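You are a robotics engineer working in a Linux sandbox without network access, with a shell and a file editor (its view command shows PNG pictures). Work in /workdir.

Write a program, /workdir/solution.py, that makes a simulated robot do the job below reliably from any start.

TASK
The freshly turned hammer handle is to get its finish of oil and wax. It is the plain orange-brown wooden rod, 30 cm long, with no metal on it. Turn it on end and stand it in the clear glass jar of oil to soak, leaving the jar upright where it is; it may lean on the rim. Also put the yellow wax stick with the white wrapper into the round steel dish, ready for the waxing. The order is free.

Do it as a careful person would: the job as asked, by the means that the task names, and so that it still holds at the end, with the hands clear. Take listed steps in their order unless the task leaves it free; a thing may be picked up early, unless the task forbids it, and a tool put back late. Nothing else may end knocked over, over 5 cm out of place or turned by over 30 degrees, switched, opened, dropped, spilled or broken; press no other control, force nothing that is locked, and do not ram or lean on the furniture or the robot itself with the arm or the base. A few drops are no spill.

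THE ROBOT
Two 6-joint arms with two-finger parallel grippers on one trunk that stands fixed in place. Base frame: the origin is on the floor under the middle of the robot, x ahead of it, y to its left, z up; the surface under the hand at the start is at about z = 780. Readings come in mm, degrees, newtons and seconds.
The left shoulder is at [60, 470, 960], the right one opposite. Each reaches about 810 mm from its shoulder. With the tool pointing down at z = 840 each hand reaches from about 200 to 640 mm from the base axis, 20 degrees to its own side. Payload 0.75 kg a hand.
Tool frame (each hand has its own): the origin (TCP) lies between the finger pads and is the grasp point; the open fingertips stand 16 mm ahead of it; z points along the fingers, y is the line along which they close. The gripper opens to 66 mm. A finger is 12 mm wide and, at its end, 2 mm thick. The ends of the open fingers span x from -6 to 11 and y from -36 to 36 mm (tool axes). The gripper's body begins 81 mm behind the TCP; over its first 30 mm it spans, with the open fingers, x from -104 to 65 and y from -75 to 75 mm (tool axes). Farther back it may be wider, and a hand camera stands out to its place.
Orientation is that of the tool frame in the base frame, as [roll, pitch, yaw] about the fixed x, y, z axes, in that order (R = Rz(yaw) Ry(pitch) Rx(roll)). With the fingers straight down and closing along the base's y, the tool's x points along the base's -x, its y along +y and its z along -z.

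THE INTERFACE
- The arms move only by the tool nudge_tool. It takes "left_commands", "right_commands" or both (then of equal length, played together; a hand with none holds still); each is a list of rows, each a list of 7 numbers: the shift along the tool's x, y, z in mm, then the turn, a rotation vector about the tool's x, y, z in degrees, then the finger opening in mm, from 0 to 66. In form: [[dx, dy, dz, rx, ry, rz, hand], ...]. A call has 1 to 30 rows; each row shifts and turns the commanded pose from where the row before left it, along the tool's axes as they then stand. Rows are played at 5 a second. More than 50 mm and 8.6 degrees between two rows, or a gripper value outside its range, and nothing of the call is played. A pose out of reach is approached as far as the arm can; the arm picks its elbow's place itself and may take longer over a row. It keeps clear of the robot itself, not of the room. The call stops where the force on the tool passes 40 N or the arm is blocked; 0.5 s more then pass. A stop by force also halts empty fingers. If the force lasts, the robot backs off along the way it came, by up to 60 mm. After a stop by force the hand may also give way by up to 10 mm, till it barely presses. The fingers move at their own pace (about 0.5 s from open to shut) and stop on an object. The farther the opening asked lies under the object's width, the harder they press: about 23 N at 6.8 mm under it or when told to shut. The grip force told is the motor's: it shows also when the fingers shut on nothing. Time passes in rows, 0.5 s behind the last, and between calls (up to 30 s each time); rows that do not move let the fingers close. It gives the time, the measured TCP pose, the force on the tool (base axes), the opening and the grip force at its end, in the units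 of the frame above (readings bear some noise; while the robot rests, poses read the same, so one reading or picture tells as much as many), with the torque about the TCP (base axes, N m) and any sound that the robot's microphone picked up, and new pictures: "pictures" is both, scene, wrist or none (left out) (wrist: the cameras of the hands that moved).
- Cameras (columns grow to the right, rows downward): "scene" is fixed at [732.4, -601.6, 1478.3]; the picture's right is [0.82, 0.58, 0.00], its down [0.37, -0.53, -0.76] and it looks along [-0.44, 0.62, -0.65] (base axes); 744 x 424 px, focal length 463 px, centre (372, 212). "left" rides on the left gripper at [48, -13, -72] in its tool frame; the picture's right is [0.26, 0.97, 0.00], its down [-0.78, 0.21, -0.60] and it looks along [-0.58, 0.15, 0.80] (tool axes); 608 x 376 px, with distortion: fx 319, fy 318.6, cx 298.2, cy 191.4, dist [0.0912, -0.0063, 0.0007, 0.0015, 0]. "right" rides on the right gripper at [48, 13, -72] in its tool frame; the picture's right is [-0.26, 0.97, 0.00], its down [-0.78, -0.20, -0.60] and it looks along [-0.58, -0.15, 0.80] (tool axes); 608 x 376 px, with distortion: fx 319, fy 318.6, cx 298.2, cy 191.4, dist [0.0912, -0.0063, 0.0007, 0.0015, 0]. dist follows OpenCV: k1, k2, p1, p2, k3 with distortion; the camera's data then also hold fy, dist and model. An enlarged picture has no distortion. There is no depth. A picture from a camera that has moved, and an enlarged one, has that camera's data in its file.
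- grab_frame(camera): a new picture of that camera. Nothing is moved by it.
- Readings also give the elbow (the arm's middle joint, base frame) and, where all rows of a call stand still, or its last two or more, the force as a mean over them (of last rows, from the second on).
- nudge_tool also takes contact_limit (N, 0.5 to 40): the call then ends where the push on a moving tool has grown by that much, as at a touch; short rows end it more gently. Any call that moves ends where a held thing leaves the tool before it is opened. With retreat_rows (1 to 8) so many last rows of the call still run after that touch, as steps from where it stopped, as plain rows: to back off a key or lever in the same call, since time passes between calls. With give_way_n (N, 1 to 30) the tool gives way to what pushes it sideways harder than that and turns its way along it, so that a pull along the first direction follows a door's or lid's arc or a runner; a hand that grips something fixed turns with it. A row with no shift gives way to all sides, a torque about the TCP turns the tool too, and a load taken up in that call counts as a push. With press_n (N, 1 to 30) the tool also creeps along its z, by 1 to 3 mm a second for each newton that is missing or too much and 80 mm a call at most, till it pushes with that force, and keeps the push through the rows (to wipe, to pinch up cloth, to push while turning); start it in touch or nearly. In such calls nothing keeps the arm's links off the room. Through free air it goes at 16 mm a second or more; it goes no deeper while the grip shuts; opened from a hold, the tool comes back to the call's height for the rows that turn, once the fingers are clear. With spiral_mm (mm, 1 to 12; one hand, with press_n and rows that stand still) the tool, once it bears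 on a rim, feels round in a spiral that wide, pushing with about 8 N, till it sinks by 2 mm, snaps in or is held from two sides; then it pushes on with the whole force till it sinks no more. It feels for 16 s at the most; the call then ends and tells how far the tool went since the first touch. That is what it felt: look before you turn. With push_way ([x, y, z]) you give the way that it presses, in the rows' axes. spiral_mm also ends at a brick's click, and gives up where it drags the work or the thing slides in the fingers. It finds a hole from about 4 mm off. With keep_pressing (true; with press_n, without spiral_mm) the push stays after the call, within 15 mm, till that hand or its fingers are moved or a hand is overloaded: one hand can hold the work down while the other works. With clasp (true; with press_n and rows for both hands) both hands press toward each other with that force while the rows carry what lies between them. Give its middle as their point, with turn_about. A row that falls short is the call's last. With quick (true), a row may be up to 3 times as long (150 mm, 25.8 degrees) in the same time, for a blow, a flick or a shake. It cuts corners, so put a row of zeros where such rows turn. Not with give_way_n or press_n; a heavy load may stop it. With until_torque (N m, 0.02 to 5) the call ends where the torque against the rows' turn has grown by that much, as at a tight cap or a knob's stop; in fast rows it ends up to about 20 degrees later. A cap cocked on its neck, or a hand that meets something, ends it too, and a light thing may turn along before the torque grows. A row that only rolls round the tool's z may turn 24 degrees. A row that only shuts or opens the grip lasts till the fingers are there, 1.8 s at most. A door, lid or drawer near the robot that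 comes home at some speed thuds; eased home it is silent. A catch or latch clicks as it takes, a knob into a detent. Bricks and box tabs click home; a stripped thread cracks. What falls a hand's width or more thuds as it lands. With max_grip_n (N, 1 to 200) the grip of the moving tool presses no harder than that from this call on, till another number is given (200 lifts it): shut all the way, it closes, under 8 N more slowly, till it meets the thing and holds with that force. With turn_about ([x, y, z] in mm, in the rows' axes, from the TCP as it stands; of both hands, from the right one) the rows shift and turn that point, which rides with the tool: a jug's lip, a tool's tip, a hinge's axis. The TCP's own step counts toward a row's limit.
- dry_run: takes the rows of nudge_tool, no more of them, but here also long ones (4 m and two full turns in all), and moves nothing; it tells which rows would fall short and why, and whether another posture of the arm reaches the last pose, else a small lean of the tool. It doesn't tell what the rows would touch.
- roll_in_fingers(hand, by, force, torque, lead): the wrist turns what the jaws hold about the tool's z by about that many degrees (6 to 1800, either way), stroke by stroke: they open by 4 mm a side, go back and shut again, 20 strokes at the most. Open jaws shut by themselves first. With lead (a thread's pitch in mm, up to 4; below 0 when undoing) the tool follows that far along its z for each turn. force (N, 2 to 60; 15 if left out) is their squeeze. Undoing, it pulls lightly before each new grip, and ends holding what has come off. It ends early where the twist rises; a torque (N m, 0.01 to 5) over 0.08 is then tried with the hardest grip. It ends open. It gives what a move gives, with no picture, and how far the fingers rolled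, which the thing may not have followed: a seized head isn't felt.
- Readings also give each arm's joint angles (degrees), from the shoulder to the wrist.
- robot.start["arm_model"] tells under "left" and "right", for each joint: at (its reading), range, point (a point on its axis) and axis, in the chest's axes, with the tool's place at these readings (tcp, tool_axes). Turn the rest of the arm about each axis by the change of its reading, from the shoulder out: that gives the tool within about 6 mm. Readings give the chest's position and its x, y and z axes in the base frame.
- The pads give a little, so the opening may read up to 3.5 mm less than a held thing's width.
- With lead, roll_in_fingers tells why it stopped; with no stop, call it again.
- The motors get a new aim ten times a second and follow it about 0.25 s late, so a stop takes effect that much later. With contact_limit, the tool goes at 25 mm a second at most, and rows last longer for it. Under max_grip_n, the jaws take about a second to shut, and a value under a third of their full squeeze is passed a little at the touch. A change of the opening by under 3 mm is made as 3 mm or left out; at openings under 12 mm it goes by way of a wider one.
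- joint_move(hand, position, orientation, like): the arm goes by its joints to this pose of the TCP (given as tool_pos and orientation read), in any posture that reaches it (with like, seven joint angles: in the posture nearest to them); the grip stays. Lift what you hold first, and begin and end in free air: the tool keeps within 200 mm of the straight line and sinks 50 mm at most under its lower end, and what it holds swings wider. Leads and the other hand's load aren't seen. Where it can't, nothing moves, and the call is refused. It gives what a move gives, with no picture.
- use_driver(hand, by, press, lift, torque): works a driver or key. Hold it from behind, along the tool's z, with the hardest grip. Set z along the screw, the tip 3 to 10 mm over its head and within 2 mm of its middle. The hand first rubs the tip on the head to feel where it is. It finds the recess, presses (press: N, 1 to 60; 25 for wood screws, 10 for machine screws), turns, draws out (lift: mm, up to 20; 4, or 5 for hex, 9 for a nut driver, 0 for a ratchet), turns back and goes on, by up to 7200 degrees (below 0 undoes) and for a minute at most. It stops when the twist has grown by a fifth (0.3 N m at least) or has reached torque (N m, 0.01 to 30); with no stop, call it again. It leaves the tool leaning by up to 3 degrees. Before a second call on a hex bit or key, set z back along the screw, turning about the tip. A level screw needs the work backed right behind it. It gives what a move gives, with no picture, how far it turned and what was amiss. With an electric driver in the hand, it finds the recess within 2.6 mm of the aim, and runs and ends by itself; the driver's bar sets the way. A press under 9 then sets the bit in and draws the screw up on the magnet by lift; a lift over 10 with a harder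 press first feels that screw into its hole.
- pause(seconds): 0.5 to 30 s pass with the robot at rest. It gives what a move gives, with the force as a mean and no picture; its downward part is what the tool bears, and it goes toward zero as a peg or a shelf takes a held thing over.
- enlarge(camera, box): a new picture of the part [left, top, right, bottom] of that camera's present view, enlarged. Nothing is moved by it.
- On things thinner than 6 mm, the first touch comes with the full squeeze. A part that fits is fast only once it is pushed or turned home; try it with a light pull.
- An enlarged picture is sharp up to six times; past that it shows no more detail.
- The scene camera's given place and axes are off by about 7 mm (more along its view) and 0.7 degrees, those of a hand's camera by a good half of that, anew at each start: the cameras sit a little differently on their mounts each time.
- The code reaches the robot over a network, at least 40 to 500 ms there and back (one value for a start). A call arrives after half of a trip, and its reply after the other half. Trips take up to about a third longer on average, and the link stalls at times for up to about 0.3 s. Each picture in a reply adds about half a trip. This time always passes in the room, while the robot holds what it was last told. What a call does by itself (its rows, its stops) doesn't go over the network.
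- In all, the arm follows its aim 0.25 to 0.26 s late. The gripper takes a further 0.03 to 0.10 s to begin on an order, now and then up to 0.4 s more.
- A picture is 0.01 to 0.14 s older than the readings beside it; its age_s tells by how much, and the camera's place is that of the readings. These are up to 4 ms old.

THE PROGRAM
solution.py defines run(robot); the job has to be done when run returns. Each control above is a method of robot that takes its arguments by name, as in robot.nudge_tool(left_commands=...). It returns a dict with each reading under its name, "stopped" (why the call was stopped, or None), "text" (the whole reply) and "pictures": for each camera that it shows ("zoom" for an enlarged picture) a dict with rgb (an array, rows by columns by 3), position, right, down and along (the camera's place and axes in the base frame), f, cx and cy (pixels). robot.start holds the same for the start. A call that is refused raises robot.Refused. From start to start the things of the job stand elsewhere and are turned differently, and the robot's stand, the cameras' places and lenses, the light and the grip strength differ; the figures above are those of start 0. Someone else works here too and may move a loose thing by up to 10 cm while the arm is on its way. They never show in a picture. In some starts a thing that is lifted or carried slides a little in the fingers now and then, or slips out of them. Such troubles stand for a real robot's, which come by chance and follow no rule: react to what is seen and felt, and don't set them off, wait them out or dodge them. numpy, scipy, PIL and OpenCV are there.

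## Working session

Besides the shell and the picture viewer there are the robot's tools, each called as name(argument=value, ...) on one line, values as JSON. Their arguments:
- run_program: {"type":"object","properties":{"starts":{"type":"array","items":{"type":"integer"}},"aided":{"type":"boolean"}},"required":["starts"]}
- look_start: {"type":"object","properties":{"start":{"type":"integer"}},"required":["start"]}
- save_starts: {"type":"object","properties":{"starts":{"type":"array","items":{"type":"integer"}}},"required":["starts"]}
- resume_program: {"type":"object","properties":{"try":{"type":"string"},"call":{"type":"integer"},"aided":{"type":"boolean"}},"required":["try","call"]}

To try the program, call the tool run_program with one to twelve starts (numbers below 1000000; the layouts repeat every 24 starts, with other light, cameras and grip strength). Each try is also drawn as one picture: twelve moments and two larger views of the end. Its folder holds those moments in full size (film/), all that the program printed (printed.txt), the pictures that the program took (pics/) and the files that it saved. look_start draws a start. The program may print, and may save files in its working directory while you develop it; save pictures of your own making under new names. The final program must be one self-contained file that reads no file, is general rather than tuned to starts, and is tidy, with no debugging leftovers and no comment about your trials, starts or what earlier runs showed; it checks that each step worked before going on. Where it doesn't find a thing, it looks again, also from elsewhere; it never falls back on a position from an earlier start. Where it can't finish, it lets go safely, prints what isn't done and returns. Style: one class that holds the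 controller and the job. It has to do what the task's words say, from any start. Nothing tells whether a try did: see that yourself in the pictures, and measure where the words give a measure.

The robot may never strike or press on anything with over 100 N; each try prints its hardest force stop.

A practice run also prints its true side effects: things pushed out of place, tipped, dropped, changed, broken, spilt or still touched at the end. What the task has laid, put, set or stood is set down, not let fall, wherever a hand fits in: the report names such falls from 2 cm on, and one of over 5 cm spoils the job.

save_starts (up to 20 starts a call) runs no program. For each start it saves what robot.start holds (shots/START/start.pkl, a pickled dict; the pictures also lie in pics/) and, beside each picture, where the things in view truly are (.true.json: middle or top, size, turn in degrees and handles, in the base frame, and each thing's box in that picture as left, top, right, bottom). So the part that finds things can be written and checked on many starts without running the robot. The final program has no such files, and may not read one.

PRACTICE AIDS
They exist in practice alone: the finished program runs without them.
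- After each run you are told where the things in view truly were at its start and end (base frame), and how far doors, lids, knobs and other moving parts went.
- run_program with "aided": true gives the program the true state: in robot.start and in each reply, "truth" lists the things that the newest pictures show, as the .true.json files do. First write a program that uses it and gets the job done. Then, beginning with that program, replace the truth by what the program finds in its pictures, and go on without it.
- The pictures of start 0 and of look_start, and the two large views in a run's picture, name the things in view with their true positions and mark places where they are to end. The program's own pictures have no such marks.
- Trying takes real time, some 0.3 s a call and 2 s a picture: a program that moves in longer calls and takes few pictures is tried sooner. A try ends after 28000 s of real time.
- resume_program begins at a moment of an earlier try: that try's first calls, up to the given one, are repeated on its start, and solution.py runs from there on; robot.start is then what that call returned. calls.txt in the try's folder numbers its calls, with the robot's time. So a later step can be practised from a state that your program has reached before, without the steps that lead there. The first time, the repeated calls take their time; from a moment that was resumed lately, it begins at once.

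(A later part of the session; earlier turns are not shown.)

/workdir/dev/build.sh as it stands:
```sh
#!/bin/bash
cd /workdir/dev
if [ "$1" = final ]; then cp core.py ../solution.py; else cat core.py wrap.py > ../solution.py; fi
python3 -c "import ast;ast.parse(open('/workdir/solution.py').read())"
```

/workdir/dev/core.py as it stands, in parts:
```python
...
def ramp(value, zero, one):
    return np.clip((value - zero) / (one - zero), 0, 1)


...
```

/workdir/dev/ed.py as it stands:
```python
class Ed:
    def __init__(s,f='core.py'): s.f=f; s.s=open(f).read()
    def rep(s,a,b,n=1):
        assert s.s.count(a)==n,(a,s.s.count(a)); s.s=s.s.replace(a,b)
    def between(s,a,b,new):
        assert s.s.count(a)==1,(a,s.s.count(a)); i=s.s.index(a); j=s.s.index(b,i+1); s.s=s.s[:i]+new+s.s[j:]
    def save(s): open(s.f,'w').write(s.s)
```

```bash
cd /workdir/dev && python3 - <<'EOF'
from ed import Ed
e=Ed()
e.rep("                               liking=0, heights=(55, 25))","                               liking=1.5 * ramp(poses[:, 0, 3], 380, 300), heights=(55, 25))")
e.save()
EOF
./build.sh
```

```text
(no output)
```

run_program(starts=[6,33,37,62,72,61,43,47,71,75,21,23], aided=true)

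```text
start 6: the program ran to its end; ended at 130 s after 123 calls; force stops 0; side effects: none; picture: runs/011_start6/film.png
truly, at the start (base frame, mm): hammer handle middle [443.0, -120.0, 796.0], turned 0.0 degrees; jar of finishing oil middle [547.0, 140.0, 835.0], turned -125.0 degrees; wax stick middle [554.0, 9.0, 791.0], turned -28.0 degrees; steel oil dish middle [363.0, 217.0, 803.0], turned 46.0 degrees; centre punch middle [567.0, -178.0, 786.0], turned -86.0 degrees
truly, at the end (base frame, mm): hammer handle middle [552.0, 139.0, 934.0], turned 8.0 degrees; jar of finishing oil middle [547.0, 140.0, 835.0], turned -125.0 degrees; wax stick middle [357.0, 217.0, 816.0], turned -1.0 degrees; steel oil dish middle [363.0, 217.0, 803.0], turned 46.0 degrees; coarse sanding block middle [580.0, -390.0, 795.0], turned -94.0 degrees
truly, parts that move: caliper leg turns from 0 (shut) to 45 (open) degrees: 0 at the start, 0 to 0 on the way, 0 at the end; left bench drawer slides from 0 (shut) to 340 (open) mm: 0 at the start, 0 to 0 on the way, 0 at the end
Done: the wax is in the dish.
Done: the handle is in the jar.

start 33: the program ran to its end; ended at 198 s after 164 calls; force stops 0; side effects: none; picture: runs/011_start33/film.png
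truly, at the start (base frame, mm): hammer handle middle [443.0, -170.0, 796.0], turned 0.0 degrees; jar of finishing oil middle [627.0, 145.0, 835.0], turned -152.0 degrees; wax stick middle [582.0, -45.0, 791.0], turned 177.0 degrees; steel oil dish middle [330.0, 55.0, 803.0], turned -12.0 degrees
truly, at the end (base frame, mm): hammer handle middle [619.0, 167.0, 934.0], turned -16.0 degrees; jar of finishing oil middle [627.0, 145.0, 835.0], turned -152.0 degrees; wax stick middle [333.0, 59.0, 816.0], turned 57.0 degrees; steel oil dish middle [330.0, 55.0, 803.0], turned -12.0 degrees; coarse sanding block middle [580.0, -440.0, 795.0], turned -94.0 degrees
truly, parts that move: caliper leg turns from 0 (shut) to 45 (open) degrees: 0 at the start, 0 to 0 on the way, 0 at the end; left bench drawer slides from 0 (shut) to 340 (open) mm: 0 at the start, 0 to 0 on the way, 0 at the end
Done: the wax is in the dish.
Done: the handle is in the jar.

start 37: the program ran to its end; ended at 158 s after 130 calls; force stops 1, the hardest at 40 N; side effects: none; picture: runs/011_start37/film.png
truly, at the start (base frame, mm): hammer handle middle [393.0, -270.0, 796.0], turned 0.0 degrees; jar of finishing oil middle [630.0, -21.0, 835.0], turned 161.0 degrees; wax stick middle [606.0, -133.0, 791.0], turned 48.0 degrees; steel oil dish middle [452.0, 104.0, 803.0], turned 118.0 degrees; centre punch middle [517.0, -328.0, 786.0], turned -86.0 degrees; caliper leg middle [596.0, -312.0, 784.0], turned to 0.0 degrees (shut 0.0, open 45.0); outside calipers middle [645.0, -336.0, 781.0], turned -90.0 degrees; coarse sanding block middle [530.0, -540.0, 795.0], turned -94.0 degrees
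truly, at the end (base frame, mm): hammer handle middle [598.0, -16.0, 928.0], turned 21.0 degrees; jar of finishing oil middle [630.0, -22.0, 835.0], turned 160.0 degrees; wax stick middle [450.0, 111.0, 817.0], turned 75.0 degrees; steel oil dish middle [450.0, 102.0, 803.0], turned 119.0 degrees; centre punch middle [517.0, -328.0, 786.0], turned -86.0 degrees; coarse sanding block middle [530.0, -540.0, 795.0], turned -94.0 degrees
truly, parts that move: caliper leg turns from 0 (shut) to 45 (open) degrees: 0 at the start, 0 to 0 on the way, 0 at the end; tool rest lock lever turns from 0 (shut) to 90 (open) degrees: 0 at the start, 0 to 0 on the way, 0 at the end; banjo lock lever turns from 0 (shut) to 50 (open) degrees: -0 at the start, -0 to -0 on the way, -0 at the end; tool rest turns from -25 (shut) to 25 (open) degrees: 0 at the start, 0 to 0 on the way, 0 at the end; tool rest post slides from -24 (shut) to 25 (open) mm: -0 at the start, -0 to -0 on the way, -0 at the end
Done: the wax is in the dish.
Done: the handle is in the jar.

start 62: the program ran to its end; ended at 123 s after 119 calls; force stops 0; side effects: none; picture: runs/011_start62/film.png
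truly, at the start (base frame, mm): hammer handle middle [393.0, -170.0, 796.0], turned 0.0 degrees; jar of finishing oil middle [537.0, 80.0, 835.0], turned -165.0 degrees; wax stick middle [491.0, -49.0, 791.0], turned -39.0 degrees; steel oil dish middle [479.0, 226.0, 803.0], turned 65.0 degrees; centre punch middle [517.0, -228.0, 786.0], turned -86.0 degrees; caliper leg middle [596.0, -212.0, 784.0], turned to 0.0 degrees (shut 0.0, open 45.0)
truly, at the end (base frame, mm): hammer handle middle [536.0, 77.0, 934.0], turned 45.0 degrees; jar of finishing oil middle [537.0, 80.0, 835.0], turned -165.0 degrees; wax stick middle [471.0, 230.0, 817.0], turned -15.0 degrees; steel oil dish middle [479.0, 226.0, 803.0], turned 65.0 degrees; coarse sanding block middle [530.0, -440.0, 795.0], turned -94.0 degrees; centre punch middle [517.0, -228.0, 786.0], turned -86.0 degrees
truly, parts that move: caliper leg turns from 0 (shut) to 45 (open) degrees: 0 at the start, 0 to 0 on the way, 0 at the end
Done: the wax is in the dish.
Done: the handle is in the jar.

start 72: the program ran to its end; ended at 200 s after 158 calls; force stops 0; side effects: none; picture: runs/011_start72/film.png
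truly, at the start (base frame, mm): hammer handle middle [393.0, -220.0, 796.0], turned 0.0 degrees; jar of finishing oil middle [532.0, 104.0, 835.0], turned 59.0 degrees; wax stick middle [580.0, -40.0, 791.0], turned 70.0 degrees; steel oil dish middle [297.0, 132.0, 803.0], turned -40.0 degrees; centre punch middle [517.0, -278.0, 786.0], turned -86.0 degrees
truly, at the end (base frame, mm): hammer handle middle [530.0, 101.0, 934.0], turned 48.0 degrees; jar of finishing oil middle [532.0, 104.0, 835.0], turned 59.0 degrees; wax stick middle [296.0, 139.0, 816.0], turned 104.0 degrees; steel oil dish middle [297.0, 132.0, 803.0], turned -40.0 degrees; centre punch middle [517.0, -278.0, 786.0], turned -86.0 degrees; coarse sanding block middle [530.0, -490.0, 795.0], turned -94.0 degrees
truly, parts that move: caliper leg turns from 0 (shut) to 45 (open) degrees: 0 at the start, 0 to 0 on the way, 0 at the end
Done: the wax is in the dish.
Done: the handle is in the jar.

start 61: the program ran to its end; ended at 162 s after 129 calls; force stops 0; side effects: none; picture: runs/011_start61/film.png
truly, at the start (base frame, mm): hammer handle middle [393.0, -270.0, 796.0], turned 0.0 degrees; jar of finishing oil middle [630.0, -21.0, 835.0], turned 161.0 degrees; wax stick middle [606.0, -133.0, 791.0], turned 48.0 degrees; steel oil dish middle [452.0, 104.0, 803.0], turned 118.0 degrees; centre punch middle [517.0, -328.0, 786.0], turned -86.0 degrees; caliper leg middle [596.0, -312.0, 784.0], turned to 0.0 degrees (shut 0.0, open 45.0)
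truly, at the end (base frame, mm): hammer handle middle [650.0, -43.0, 931.0], turned 18.0 degrees; jar of finishing oil middle [630.0, -20.0, 835.0], turned 160.0 degrees; wax stick middle [449.0, 112.0, 817.0], turned 76.0 degrees; steel oil dish middle [450.0, 103.0, 803.0], turned 119.0 degrees; centre punch middle [517.0, -328.0, 786.0], turned -86.0 degrees; coarse sanding block middle [530.0, -540.0, 795.0], turned -94.0 degrees
truly, parts that move: caliper leg turns from 0 (shut) to 45 (open) degrees: 0 at the start, 0 to 0 on the way, 0 at the end; banjo lock lever turns from 0 (shut) to 50 (open) degrees: -0 at the start, -0 to -0 on the way, -0 at the end; tool rest lock lever turns from 0 (shut) to 90 (open) degrees: 0 at the start, 0 to 0 on the way, 0 at the end; tool rest turns from -25 (shut) to 25 (open) degrees: -0 at the start, -0 to -0 on the way, -0 at the end; tool rest post slides from -24 (shut) to 25 (open) mm: -0 at the start, -0 to -0 on the way, -0 at the end
Done: the wax is in the dish.
Done: the handle is in the jar.

start 43: the program ran to its end; ended at 218 s after 165 calls; force stops 0; side effects: none; picture: runs/011_start43/film.png
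truly, at the start (base frame, mm): hammer handle middle [393.0, -120.0, 796.0], turned 0.0 degrees; jar of finishing oil middle [524.0, 106.0, 835.0], turned -173.0 degrees; wax stick middle [528.0, 23.0, 791.0], turned -13.0 degrees; steel oil dish middle [338.0, 211.0, 803.0], turned -70.0 degrees; centre punch middle [517.0, -178.0, 786.0], turned -86.0 degrees
truly, at the end (base frame, mm): hammer handle middle [524.0, 103.0, 934.0], turned 75.0 degrees; jar of finishing oil middle [524.0, 106.0, 835.0], turned -173.0 degrees; wax stick middle [330.0, 211.0, 817.0], turned -11.0 degrees; steel oil dish middle [338.0, 211.0, 803.0], turned -70.0 degrees; coarse sanding block middle [530.0, -390.0, 795.0], turned -94.0 degrees
truly, parts that move: caliper leg turns from 0 (shut) to 45 (open) degrees: 0 at the start, 0 to 0 on the way, 0 at the end; banjo lock lever turns from 0 (shut) to 50 (open) degrees: -0 at the start, -0 to -0 on the way, -0 at the end
Done: the wax is in the dish.
Done: the handle is in the jar.

start 47: the program ran to its end; ended at 130 s after 131 calls; force stops 1, the hardest at 40 N; side effects: none; picture: runs/011_start47/film.png
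truly, at the start (base frame, mm): hammer handle middle [393.0, -220.0, 796.0], turned 0.0 degrees; jar of finishing oil middle [604.0, 17.0, 835.0], turned -55.0 degrees; wax stick middle [519.0, -95.0, 791.0], turned -35.0 degrees; steel oil dish middle [298.0, 174.0, 803.0], turned 31.0 degrees; centre punch middle [517.0, -278.0, 786.0], turned -86.0 degrees
truly, at the end (base frame, mm): hammer handle middle [603.0, 19.0, 934.0], turned 70.0 degrees; jar of finishing oil middle [604.0, 17.0, 835.0], turned -55.0 degrees; wax stick middle [305.0, 179.0, 817.0], turned 40.0 degrees; steel oil dish middle [299.0, 172.0, 803.0], turned 29.0 degrees; centre punch middle [517.0, -278.0, 786.0], turned -86.0 degrees; coarse sanding block middle [530.0, -490.0, 795.0], turned -94.0 degrees
truly, parts that move: caliper leg turns from 0 (shut) to 45 (open) degrees: 0 at the start, 0 to 0 on the way, 0 at the end; banjo lock lever turns from 0 (shut) to 50 (open) degrees: -0 at the start, -0 to -0 on the way, -0 at the end; tool rest lock lever turns from 0 (shut) to 90 (open) degrees: 0 at the start, 0 to 0 on the way, 0 at the end; tool rest post slides from -24 (shut) to 25 (open) mm: -0 at the start, -0 to -0 on the way, -0 at the end
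Done: the wax is in the dish.
Done: the handle is in the jar.

start 71: the program ran to its end; ended at 196 s after 134 calls; force stops 0; side effects: none; picture: runs/011_start71/film.png
truly, at the start (base frame, mm): hammer handle middle [393.0, -220.0, 796.0], turned 0.0 degrees; jar of finishing oil middle [604.0, 17.0, 835.0], turned -55.0 degrees; wax stick middle [519.0, -95.0, 791.0], turned -35.0 degrees; steel oil dish middle [298.0, 174.0, 803.0], turned 31.0 degrees; centre punch middle [517.0, -278.0, 786.0], turned -86.0 degrees; caliper leg middle [596.0, -262.0, 784.0], turned to 0.0 degrees (shut 0.0, open 45.0)
truly, at the end (base frame, mm): hammer handle middle [629.0, 34.0, 932.0], turned 51.0 degrees; jar of finishing oil middle [604.0, 17.0, 835.0], turned -55.0 degrees; wax stick middle [296.0, 177.0, 816.0], turned -79.0 degrees; steel oil dish middle [298.0, 172.0, 803.0], turned 31.0 degrees; coarse sanding block middle [530.0, -490.0, 795.0], turned -94.0 degrees; centre punch middle [517.0, -278.0, 786.0], turned -86.0 degrees
truly, parts that move: caliper leg turns from 0 (shut) to 45 (open) degrees: 0 at the start, 0 to 0 on the way, 0 at the end; left bench drawer slides from 0 (shut) to 340 (open) mm: 0 at the start, 0 to 0 on the way, 0 at the end; tool rest lock lever turns from 0 (shut) to 90 (open) degrees: 0 at the start, 0 to 0 on the way, 0 at the end; banjo lock lever turns from 0 (shut) to 50 (open) degrees: -0 at the start, -0 to -0 on the way, -0 at the end; tool rest post slides from -24 (shut) to 25 (open) mm: -0 at the start, -0 to -0 on the way, -0 at the end
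Done: the wax is in the dish.
Done: the handle is in the jar.

start 75: the program ran to its end; ended at 168 s after 127 calls; force stops 0; side effects: none; picture: runs/011_start75/film.png
truly, at the start (base frame, mm): hammer handle middle [393.0, -170.0, 796.0], turned 0.0 degrees; jar of finishing oil middle [577.0, 80.0, 835.0], turned -138.0 degrees; wax stick middle [584.0, -53.0, 791.0], turned 49.0 degrees; steel oil dish middle [330.0, 113.0, 803.0], turned -9.0 degrees; centre punch middle [517.0, -228.0, 786.0], turned -86.0 degrees; caliper leg middle [596.0, -212.0, 784.0], turned to 0.0 degrees (shut 0.0, open 45.0)
truly, at the end (base frame, mm): hammer handle middle [574.0, 79.0, 934.0], turned 62.0 degrees; jar of finishing oil middle [577.0, 80.0, 835.0], turned -138.0 degrees; wax stick middle [330.0, 119.0, 816.0], turned -107.0 degrees; steel oil dish middle [330.0, 113.0, 803.0], turned -9.0 degrees; coarse sanding block middle [530.0, -440.0, 795.0], turned -94.0 degrees; centre punch middle [517.0, -228.0, 786.0], turned -86.0 degrees
truly, parts that move: caliper leg turns from 0 (shut) to 45 (open) degrees: 0 at the start, 0 to 0 on the way, 0 at the end; banjo lock lever turns from 0 (shut) to 50 (open) degrees: -0 at the start, -0 to -0 on the way, -0 at the end; left bench drawer slides from 0 (shut) to 340 (open) mm: 0 at the start, 0 to 0 on the way, 0 at the end; tool rest lock lever turns from 0 (shut) to 90 (open) degrees: 0 at the start, 0 to 0 on the way, 0 at the end
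Done: the wax is in the dish.
Done: the handle is in the jar.

start 21: the program ran to its end; ended at 132 s after 129 calls; force stops 0; side effects: none; picture: runs/011_start21/film.png
truly, at the start (base frame, mm): hammer handle middle [393.0, -170.0, 796.0], turned 0.0 degrees; jar of finishing oil middle [615.0, 16.0, 835.0], turned -159.0 degrees; wax stick middle [517.0, -11.0, 791.0], turned -118.0 degrees; steel oil dish middle [333.0, 189.0, 803.0], turned -2.0 degrees; centre punch middle [517.0, -228.0, 786.0], turned -86.0 degrees
truly, at the end (base frame, mm): hammer handle middle [614.0, 9.0, 934.0], turned 43.0 degrees; jar of finishing oil middle [615.0, 16.0, 835.0], turned -159.0 degrees; wax stick middle [329.0, 186.0, 816.0], turned -87.0 degrees; steel oil dish middle [329.0, 181.0, 803.0], turned 2.0 degrees; coarse sanding block middle [530.0, -440.0, 795.0], turned -94.0 degrees; centre punch middle [517.0, -228.0, 786.0], turned -86.0 degrees
truly, parts that move: caliper leg turns from 0 (shut) to 45 (open) degrees: 0 at the start, 0 to 0 on the way, 0 at the end; left bench drawer slides from 0 (shut) to 340 (open) mm: 0 at the start, 0 to 0 on the way, 0 at the end; banjo lock lever turns from 0 (shut) to 50 (open) degrees: -0 at the start, -0 to -0 on the way, -0 at the end; tool rest lock lever turns from 0 (shut) to 90 (open) degrees: 0 at the start, 0 to 0 on the way, 0 at the end; tool rest turns from -25 (shut) to 25 (open) degrees: 0 at the start, 0 to 0 on the way, 0 at the end; tool rest post slides from -24 (shut) to 25 (open) mm: -0 at the start, -0 to -0 on the way, -0 at the end
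Done: the wax is in the dish.
Done: the handle is in the jar.

start 23: the program ran to its end; ended at 121 s after 123 calls; force stops 0; side effects: none; picture: runs/011_start23/film.png
truly, at the start (base frame, mm): hammer handle middle [393.0, -220.0, 796.0], turned 0.0 degrees; jar of finishing oil middle [604.0, 17.0, 835.0], turned -55.0 degrees; wax stick middle [519.0, -95.0, 791.0], turned -35.0 degrees; steel oil dish middle [298.0, 174.0, 803.0], turned 31.0 degrees; centre punch middle [517.0, -278.0, 786.0], turned -86.0 degrees
truly, at the end (base frame, mm): hammer handle middle [599.0, 16.0, 934.0], turned 74.0 degrees; jar of finishing oil middle [604.0, 17.0, 835.0], turned -55.0 degrees; wax stick middle [285.0, 170.0, 816.0], turned -85.0 degrees; steel oil dish middle [289.0, 164.0, 803.0], turned 35.0 degrees; coarse sanding block middle [530.0, -490.0, 795.0], turned -94.0 degrees; centre punch middle [517.0, -278.0, 786.0], turned -86.0 degrees
truly, parts that move: caliper leg turns from 0 (shut) to 45 (open) degrees: 0 at the start, 0 to 0 on the way, 0 at the end; tool rest lock lever turns from 0 (shut) to 90 (open) degrees: 0 at the start, 0 to 0 on the way, 0 at the end; banjo lock lever turns from 0 (shut) to 50 (open) degrees: -0 at the start, -0 to -0 on the way, -0 at the end; tool rest post slides from -24 (shut) to 25 (open) mm: -0 at the start, -0 to -0 on the way, -0 at the end
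Done: the wax is in the dish.
Done: the handle is in the jar.
```

```bash
cd /workdir/dev; ls; wc -l core.py wrap.py; sed -n 1,420p core.py
```

```text
bias.pkl
build.sh
camerr.py
col.py
core.py
core_v1.py
e1.py
e2.py
e3.py
ed.py
kin.py
lay.py
m0.png
m1.png
m2.png
m3.png
mont.py
prof.py
replay.py
sw.py
t.py
t1.py
t10.py
t11.py
t2.py
t3.py
t4.py
t5.py
t6.py
t7.py
t8.py
t9.py
tf.py
th.py
tile.py
tplan.py
tplan2.py
tr.py
tz.py
v.png
v2.png
vis.py
wrap.py
 1272 core.py
  101 wrap.py
 1373 total
"""Put the wax stick into the steel dish and stand the hammer handle in the jar of oil.

Things are found by fitting the outlines of their shapes to the pictures. Their places are kept
in the frame of the scene camera, and every look through a hand's camera tells anew where that
hand truly is in this frame. Lengths are in mm, angles in degrees unless named otherwise; a pose
is a 4 x 4 matrix.
"""
from types import SimpleNamespace

import cv2
import numpy as np
from numpy.linalg import inv, norm
from scipy.linalg import block_diag
from scipy.spatial.transform import Rotation


# ------------------------------------------------------------------------------------ geometry

UP = np.array([0.0, 0.0, 1.0])


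def unit(vector):
    return vector / norm(vector, axis=-1, keepdims=True)


def ramp(value, zero, one):
    return np.clip((value - zero) / (one - zero), 0, 1)


def grid(*ranges):
    """Every combination of the given values, as one flat array for each range."""
    return [values.ravel().astype(float) for values in np.meshgrid(*ranges, indexing='ij')]


def turn(axes, *angles):
    """Rotation matrices for turns about the moving axes, one after the other."""
    result = np.eye(3)
    for axis, angle in zip(axes, map(np.radians, angles)):
        k, i, j = np.roll([0, 1, 2], -'XYZ'.index(axis))
        step = np.zeros(np.shape(angle) + (3, 3))
        step[..., k, k] = 1
        step[..., i, i] = step[..., j, j] = np.cos(angle)
        step[..., j, i], step[..., i, j] = np.sin(angle), -np.sin(angle)
        result = result @ step
    return result


def pose(position=(0, 0, 0), rotation=np.eye(3)):
    position = np.asarray(position, float)
    result = np.zeros(np.broadcast_shapes(position.shape[:-1], rotation.shape[:-2]) + (4, 4))
    result[..., :3, :3], result[..., :3, 3], result[..., 3, 3] = rotation, position, 1
    return result


def place(frame, points):
    """Points given in a frame, as seen from outside it."""
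    return points @ np.swapaxes(frame[..., :3, :3], -1, -2) + frame[..., None, :3, 3]


def moved(frame, shift=(0, 0, 0), spin=(0, 0, 0)):
    """A pose shifted, and turned about its own origin by a rotation vector in radians."""
    return pose(frame[:3, 3] + shift, Rotation.from_rotvec(spin).as_matrix() @ frame[:3, :3])


def offset(frame, goal):
    """The shift and the spin that move a pose onto another."""
    spin = Rotation.from_matrix(goal[:3, :3] @ frame[:3, :3].T).as_rotvec()
    return goal[:3, 3] - frame[:3, 3], spin


def disc(axis, radius, step):
    """A grid of shifts across an axis."""
    across = unit(np.cross(axis, [1, 0, 0] if abs(axis[0]) < 0.9 else [0, 1, 0]))
    a, b = grid(*[np.arange(-(radius // step), radius // step + 1) * step] * 2)
    return (np.outer(a, across) + np.outer(b, np.cross(axis, across)))[np.hypot(a, b) <= radius]


def rings(*profile):
    """Points on a body that is round about z, from (height, radius) pairs."""
    angle = np.linspace(0, 2 * np.pi, 48, endpoint=False)
    return np.vstack([np.c_[radius * np.cos(angle), radius * np.sin(angle), np.full(48, height)]
                      for height, radius in profile])


def bar(start, end, width, height):
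    """Points on a bar along x with rounded edges."""
    corners = np.transpose(grid((start + 2, end - 2), (2 - width / 2, width / 2 - 2),
                                (2 - height / 2, height / 2 - 2)))
    ball = 2 * unit(np.delete(np.transpose(grid(*[(-1, 0, 1)] * 3)), 13, 0))
    return (corners[:, None] + ball).reshape(-1, 3)


# ---------------------------------------------------------------------------------- the things

TABLE = 780.0
ORANGE, YELLOW, WHITE, GREY, DARKER, BLACK, OILIER, OIL = range(8)

# A shape is a list of convex parts, each with the feature by which it stands out.
HANDLE_PROFILE = [[(-150, 9), (-146, 14.5), (-120, 17), (-80, 15.6), (-50, 14.2)],
                  [(-50, 14.2), (0, 11.8)], [(0, 11.8), (35, 11.9)], [(35, 11.9), (60, 12.8)],
                  [(60, 12.8), (80, 15.6), (90, 15.8)], [(90, 11.9), (148, 11.9), (150, 10)]]
SHAPES = {
    'handle': [(ORANGE, rings(*part)[:, [2, 0, 1]]) for part in HANDLE_PROFILE],
    'wax': [(WHITE, bar(-50.3, -1.5, 25.2, 22)), (YELLOW, bar(-1.5, 50, 25.2, 21.4))],
    'jar': [(OILIER, rings((10, 34), (52, 34))), (DARKER, rings((2, 37), (95, 37), (110, 34.5)))],
    'dish': [(GREY, rings((44.5, 54.6), (45, 54.6))), (DARKER, rings((0, 45.5), (45, 54.6)))],
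}
# The colour within a shape's first part, and the share of its outline that has to be seen.
LOOKS = {'handle': (ORANGE, 0.7), 'wax': (WHITE, 0.6), 'jar': (OIL, 0.5), 'dish': (GREY, 0.42)}
# Vessels have their origin on the table; sticks have it in their middle, with x along them.
VESSELS = {
    'jar': SimpleNamespace(height=110, floor=4, base=36, rim=34),
    'dish': SimpleNamespace(height=45, floor=5, base=44.5, rim=53.5),
}
STICKS = {
    'wax': SimpleNamespace(vessel='dish', half=50, radius=15, rest=11, balance=0,
                           grips=(-20, -10, 0, 10, 20), opening=44),
    'handle': SimpleNamespace(vessel='jar', half=150, radius=16, rest=16.3, balance=-16,
                              grips=(-45, -30, -15, 0, 15, 30), opening=58),
}

# How far a pose may be from its guess: three shifts and three turns, in its own axes.
ON_TABLE = np.array([20, 20, 1, 0.7, 0.7, 10])
IN_PICTURE = np.array([15, 15, 15, 8, 8, 8])
IN_HAND = {'wax': np.array([15, 12, 12, 8, 12, 6]), 'handle': np.array([25, 15, 15, 0.3, 10, 6])}
HAND_PLAY = np.array([10, 10, 10, 3, 3, 3])

# ----------------------------------------------------------------------------------- the robot

SIDE = {'left': 1.0, 'right': -1.0}
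OTHER = {'left': 'right', 'right': 'left'}
SHOULDER = np.array([60.0, 470.0, 0.0])
UPPER_ARM, FOREARM, HAND, ELBOW_BEND = 305.9, 300.0, 199.8, 11.31
JOINT_RANGE = np.array([[-175, -104, 2, -175, -105, -175], [175, 70, 178, 175, 126, 175]])
STAND_FRONT, STAND_TOP = 176.0, 833.0
SIGHT = unit(np.array([-0.37, 0, 0.93]))       # the free line of sight between the fingers
WIDE, EMPTY = 66.0, 15.0        # finger openings: the widest, and too narrow to hold a stick

# The gripper as balls (x, y, z, radius) in the tool frame; a finger's y counts from its pad.
FINGER_BALLS = np.array([[2.5, 1, 11, 5], [3, 3, -3, 8], [5, 5, -20, 13], [7, 11, -40, 18],
                         [8, 14, -62, 22]])
BODY_BALLS = np.array([[x, y, -92, 21] for x in (-2, 22) for y in (-57, -28, 0, 28, 57)]
                      + [[55, -13, -82, 16], [55, 13, -82, 16], [-82, 0, -108, 33],
                         [-42, 0, -108, 27], [0, 0, -125, 38], [0, 0, -165, 38]])
LINK_BALLS = np.linspace(0, 1, 6)[:, None]

# A plan is taken if it costs less than EASY, and is carried on while it costs less than HARD.
EASY, HARD = 12.0, 45.0
TRIES = 8       # for each stick


class FinishingJob:
    """The controller and the job. A step that fails raises RuntimeError and is tried anew."""

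    def __init__(self, robot):
        self.robot = robot
        self.dice = np.random.default_rng(0)
        self.things = {}        # pose by name
        self.doubt = {}         # how far a thing may be from that pose
        self.done = set()       # sticks that were seen in their vessels
        self.load = None        # what is held, by which hand, and its pose in that hand
        self.tries = dict.fromkeys(STICKS, 0)
        self.overview = None    # a whole picture of the scene with the hands out of the way
        self.arms = {hand: SimpleNamespace(shift=np.zeros(3), twist=np.eye(3), opening=WIDE,
                                           way_out=None) for hand in SIDE}
        self.note(robot.start)
        pictures = robot.start['pictures']
        self.size = {camera: pictures[camera]['rgb'].shape[1::-1] for camera in pictures}
        self.wood = {camera: self.wood_hue(pictures[camera]['rgb']) for camera in pictures}
        self.lens = {camera: self.optics(pictures[camera]) for camera in pictures}
        for hand, arm in self.arms.items():
            arm.shoulder = robot.start['chest position'] + SHOULDER * [1, SIDE[hand], 1]
            arm.mount = inv(arm.reading) @ self.lens[hand].pose

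    # --------------------------------------------------------------------------------- the job

    def run(self):
        for hand in SIDE:
            self.calibrate(hand)
        for _ in range(4 * TRIES):
            if self.attempt(self.advance):
                break
        else:
            self.attempt(self.give_up)
        for name, stick in STICKS.items():
            print(f'Done: the {name} is in the {stick.vessel}.' if name in self.done else
                  f'Not done: the {name} is not seen in the {stick.vessel}.')

    def advance(self):
        """Take the job one move further, from whatever state it is in; true when nothing is left."""
        if not self.load:
            self.survey()
            left = [name for name in STICKS if name not in self.done and self.tries[name] < TRIES]
            if not left:
                return True
            self.tries[left[0]] += 1
            for name in (STICKS[left[0]].vessel, left[0]):
                if name not in self.things:
                    raise RuntimeError(f'the {name} is nowhere to be seen')
            self.pick(left[0])
        elif self.load.tries > 3:
            self.put_aside()
        if self.load:
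            self.put()
        return False

    def attempt(self, step, *arguments):
        try:
            return step(*arguments)
        except (RuntimeError, self.robot.Refused) as setback:
            print(f'Setback: {setback}')
        try:
            self.back_out()
        except (RuntimeError, self.robot.Refused) as setback:
            print(f'Setback while backing out: {setback}')
        return False

    def pick(self, name):
        hand, grasp, flip = self.choose_grasp(name)
        arm, stages = self.arms[hand], self.approach(grasp)
        self.park(OTHER[hand])
        self.set_fingers(hand, STICKS[name].opening)
        self.arrive(hand, self.things[name] @ stages[0], flip, 7)
        if self.refresh():
            raise RuntimeError('something was moved')
        arm.way_out = self.things[name] @ stages[0]
        for stage, slack, tolerance in ((stages[0], 36, 5), (stages[1], 15, 2.5)):
            self.glide(hand, self.things[name] @ stage, tolerance)
            if not self.look([name], [hand], slack + self.doubt[name], landmarks=True):
                raise RuntimeError(f'the {name} is not where it was')
        if self.strain(hand, self.things[name] @ stages[1:], name)[0][flip] > HARD:
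            raise RuntimeError(f'this way to the {name} is too tight')
        self.glide(hand, self.things[name] @ grasp, 2.5, gentle=True, level=True)
        self.set_fingers(hand, 0)
        if not EMPTY < arm.gap < 36:
            raise RuntimeError(f'the fingers missed the {name}')
        held = inv(self.tool(hand)) @ self.things[name]
        along = unit(held[:3, 0] * [1, 0, 1])
        across = np.array([0, np.sign(held[1, 1]), 0])
        self.load = SimpleNamespace(name=name, hand=hand, tries=0, held=pose(
            held[:3, 3] * [1, 0, 1], np.c_[along, across, np.cross(along, across)]))
        self.clear_footprint(name)
        arm.way_out = self.things[name] @ stages[-1]
        self.glide(hand, arm.way_out, 10)
        arm.way_out = None

    def put(self):
        """Set the load down in its vessel or, if that is out of reach, where the other hand can."""
        name, hand = self.load.name, self.load.hand
        self.load.tries += 1
        self.refresh()
        if STICKS[name].vessel not in self.things:
            self.find(STICKS[name].vessel)
        berths = self.berths(name)
        cost = self.carry_cost(hand, self.load.held, self.arms[hand].joints, name, berths)
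        if cost.min() > EASY:
            relay, *spot = self.choose_spot(onward=True)
            if relay < min(cost.min(), HARD):
                return self.lay_down(*spot)
        if cost.min() > HARD:
            raise RuntimeError(f'the {hand} hand cannot bring the {name} any further')
        flip, index = np.unravel_index(cost.argmin(), cost.shape)
        vessel, foot = STICKS[name].vessel, berths.feet[index]
        cameras = ['scene', OTHER[hand]] + [hand] * (name == 'wax')

        def stages():
            return self.descent(self.load.held, self.berths(name))[index]

        self.watch(OTHER[hand], vessel, stages())
        self.arrive(hand, stages()[0], flip, 2.5)
        for stage, slack in ((0, 60), (1, 24)):
            for _ in range(4):
                planned = self.things[vessel][:3, 3]
                if not self.look([name, vessel], cameras, slack):
                    self.back_out()
                    self.seek_load_and_vessel()
                    raise RuntimeError(f'the {name} or the {vessel} was not where expected')
                if norm(self.things[vessel][:3, 3] - planned) > 25 \
                        or self.strain(hand, stages(), name)[0][flip] > HARD:
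                    raise RuntimeError(f'the way into the {vessel} has changed')
                goal = stages()[stage]
                ends = np.array([foot, foot / 3])
                miss = place(goal @ self.load.held, ends) - place(self.things[name], ends)
                if norm(miss[:, :2], axis=1).max() < 5:
                    break
                self.glide(hand, goal, 2, foot, gentle=stage > 0)
            else:
                raise RuntimeError(f'the {name} would not line up with the {vessel}')
            self.arms[hand].way_out = stages()[0]
            if stage == 0:
                self.glide(hand, stages()[1], 3, foot, gentle=True)
        self.set_down(stages()[2], foot)
        self.done.add(name)

    def lay_down(self, spot, foot, flip):
        name, hand = self.load.name, self.load.hand
        stages = self.descent(self.load.held, SimpleNamespace(poses=spot, heights=(55, 25)))
        self.park(OTHER[hand])
        self.arrive(hand, stages[0], flip, 3)
        self.arms[hand].way_out = stages[0]
        self.set_down(stages[2], foot)
        self.things.pop(name)

    def set_down(self, goal, foot):
        """Lower the load until it is felt to rest, let go and draw the hand away."""
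        name, hand = self.load.name, self.load.hand

        def height():
            return (place(self.things[name], foot) - place(goal @ self.load.held, foot))[0, 2]

        while height() > 45:
            self.glide(hand, moved(goal, UP * max(35, height() - 30)), 3, foot, gentle=True)
        self.sink(hand, height())
        if height() > 15:
            raise RuntimeError(f'the {name} caught on something on its way down')
        self.let_go()

    def let_go(self):
        name, hand = self.load.name, self.load.hand
        self.load = None
        self.set_fingers(hand, STICKS[name].opening)
        self.arms[hand].way_out = self.tool(hand) @ pose([0, 0, -90])
        self.back_out()

    def back_out(self):
        """Take the hands back the way they came in between things."""
        for hand, arm in self.arms.items():
            if arm.opening < EMPTY and not (self.load and self.load.hand == hand):
                self.set_fingers(hand, STICKS['wax'].opening)
            if arm.way_out is not None:
                goal, arm.way_out = arm.way_out, None
                self.glide(hand, goal, 15)

    def put_aside(self):
        """Get rid of the load safely: on a bare spot if there is a way to one, else straight down."""
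        if self.load.tries < 6:
            self.load.tries += 1
            cost, *spot = self.choose_spot(onward=False)
            if cost < HARD:
                return self.lay_down(*spot)
        name, hand = self.load.name, self.load.hand
        self.sink(hand, self.over_table(*self.load_balls(self.tool(hand))).min())
        self.let_go()
        del self.things[name]

    def give_up(self):
        if self.load:
            self.put_aside()
        self.survey()

    # -------------------------------------------------------------------------------- planning

    def choose_grasp(self, name):
        """The hand, grasp and wrist posture for the stick: straight to its vessel if possible."""
        plans = [self.plan(hand, name, self.things[name], self.berths(name)) for hand in SIDE]
        if min(plan[0] for plan in plans) > EASY:
            for hand in SIDE:
                cost, *grasp = self.plan(hand, name, self.things[name])
                plans.append((cost + EASY, *grasp))
        cost, *grasp = min(plans, key=lambda plan: plan[0])
        if cost > HARD:
            raise RuntimeError(f'no hand can get at the {name}')
        return grasp

    def choose_spot(self, onward):
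        """Cost, pose, foot and wrist posture for laying the load on a bare part of the table.

        With onward, the cost of taking it from there to its vessel counts too.
        """
        name, hand = self.load.name, self.load.hand
        spots = self.bare_spots(name)
        cost = self.carry_cost(hand, self.load.held, self.arms[hand].joints, name, spots)
        flips, cost = cost.argmin(0), cost.min(0)
        if onward:
            berths, vessel = self.berths(name), self.things[STICKS[name].vessel][:3, 3]
            taker = min(SIDE, key=lambda side: norm(self.arms[side].shoulder - vessel))
            way = norm(spots.poses[:, :3, 3] - self.arms[taker].shoulder, axis=1)
            total = np.full(len(cost), np.inf)
            for count, index in enumerate(np.argsort(cost + way / 25)[:48]):
                total[index] = cost[index] + self.plan(taker, name, spots.poses[index], berths)[0]
                if count > 10 and total.min() < EASY:
                    break
            cost = total
        index = cost.argmin()
        return cost[index], spots.poses[index], spots.feet[index], flips[index]

    def plan(self, hand, name, lying, goals=None):
        """Cost, hand, grasp and wrist posture of the best way to take a stick to one of the goals."""
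        grasps, liking = self.grasps(name)
        stages = lying @ self.approach(grasps)
        cost, joints = self.strain(hand, stages, name, lying)
        # After a failure, chance has a say, so that the same mistake is not made again.
        cost = cost + liking + self.dice.random(cost.shape) * min(3 * max(self.tries[name] - 2, 0), 9)
        if goals:
            best = np.unravel_index(np.argsort(cost, None)[:60], cost.shape)
            onward = self.carry_cost(hand, inv(grasps[best[1]])[:, None],
                                     joints[best][:, None, -1], name, goals)
            total = cost[best] + onward.min((0, 2))
            cost = np.full_like(cost, np.inf)
            cost[best] = total
        flip, index = np.unravel_index(cost.argmin(), cost.shape)
        return cost.min(), hand, grasps[index], flip

    @staticmethod
    def grasps(name):
        """Tool poses in the frame of a lying stick, with the fingertips just off the table."""
        stick = STICKS[name]
        along, lean, tilt, side = grid(stick.grips, (-12, 0, 12), range(-50, 51, 10), (0, 180))
        rotation = turn('XYZ', lean, 180 + tilt, side)
        tips = np.transpose(grid((-2, 7.5), (-stick.opening / 2 - 2, stick.opening / 2 + 2), [16]))
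        height = 4 - stick.rest - (tips @ rotation[:, 2].T).min(0)
        position = np.c_[along, -height * np.tan(np.radians(lean)), height]
        grazing = 2 * ramp(rotation[:, 2] @ SIGHT, -0.75, -0.3)
        liking = (tilt / 45) ** 2 + (lean / 7) ** 2 + ((along - stick.balance) / 28) ** 2 + grazing
        return pose(position, rotation), liking

    @staticmethod
    def approach(grasp):
        """Two poses from which the hand's camera sees the grasp, the grasp itself and the lift."""
        up = np.cross([1, 0, 0], grasp[..., :3, 1])
```

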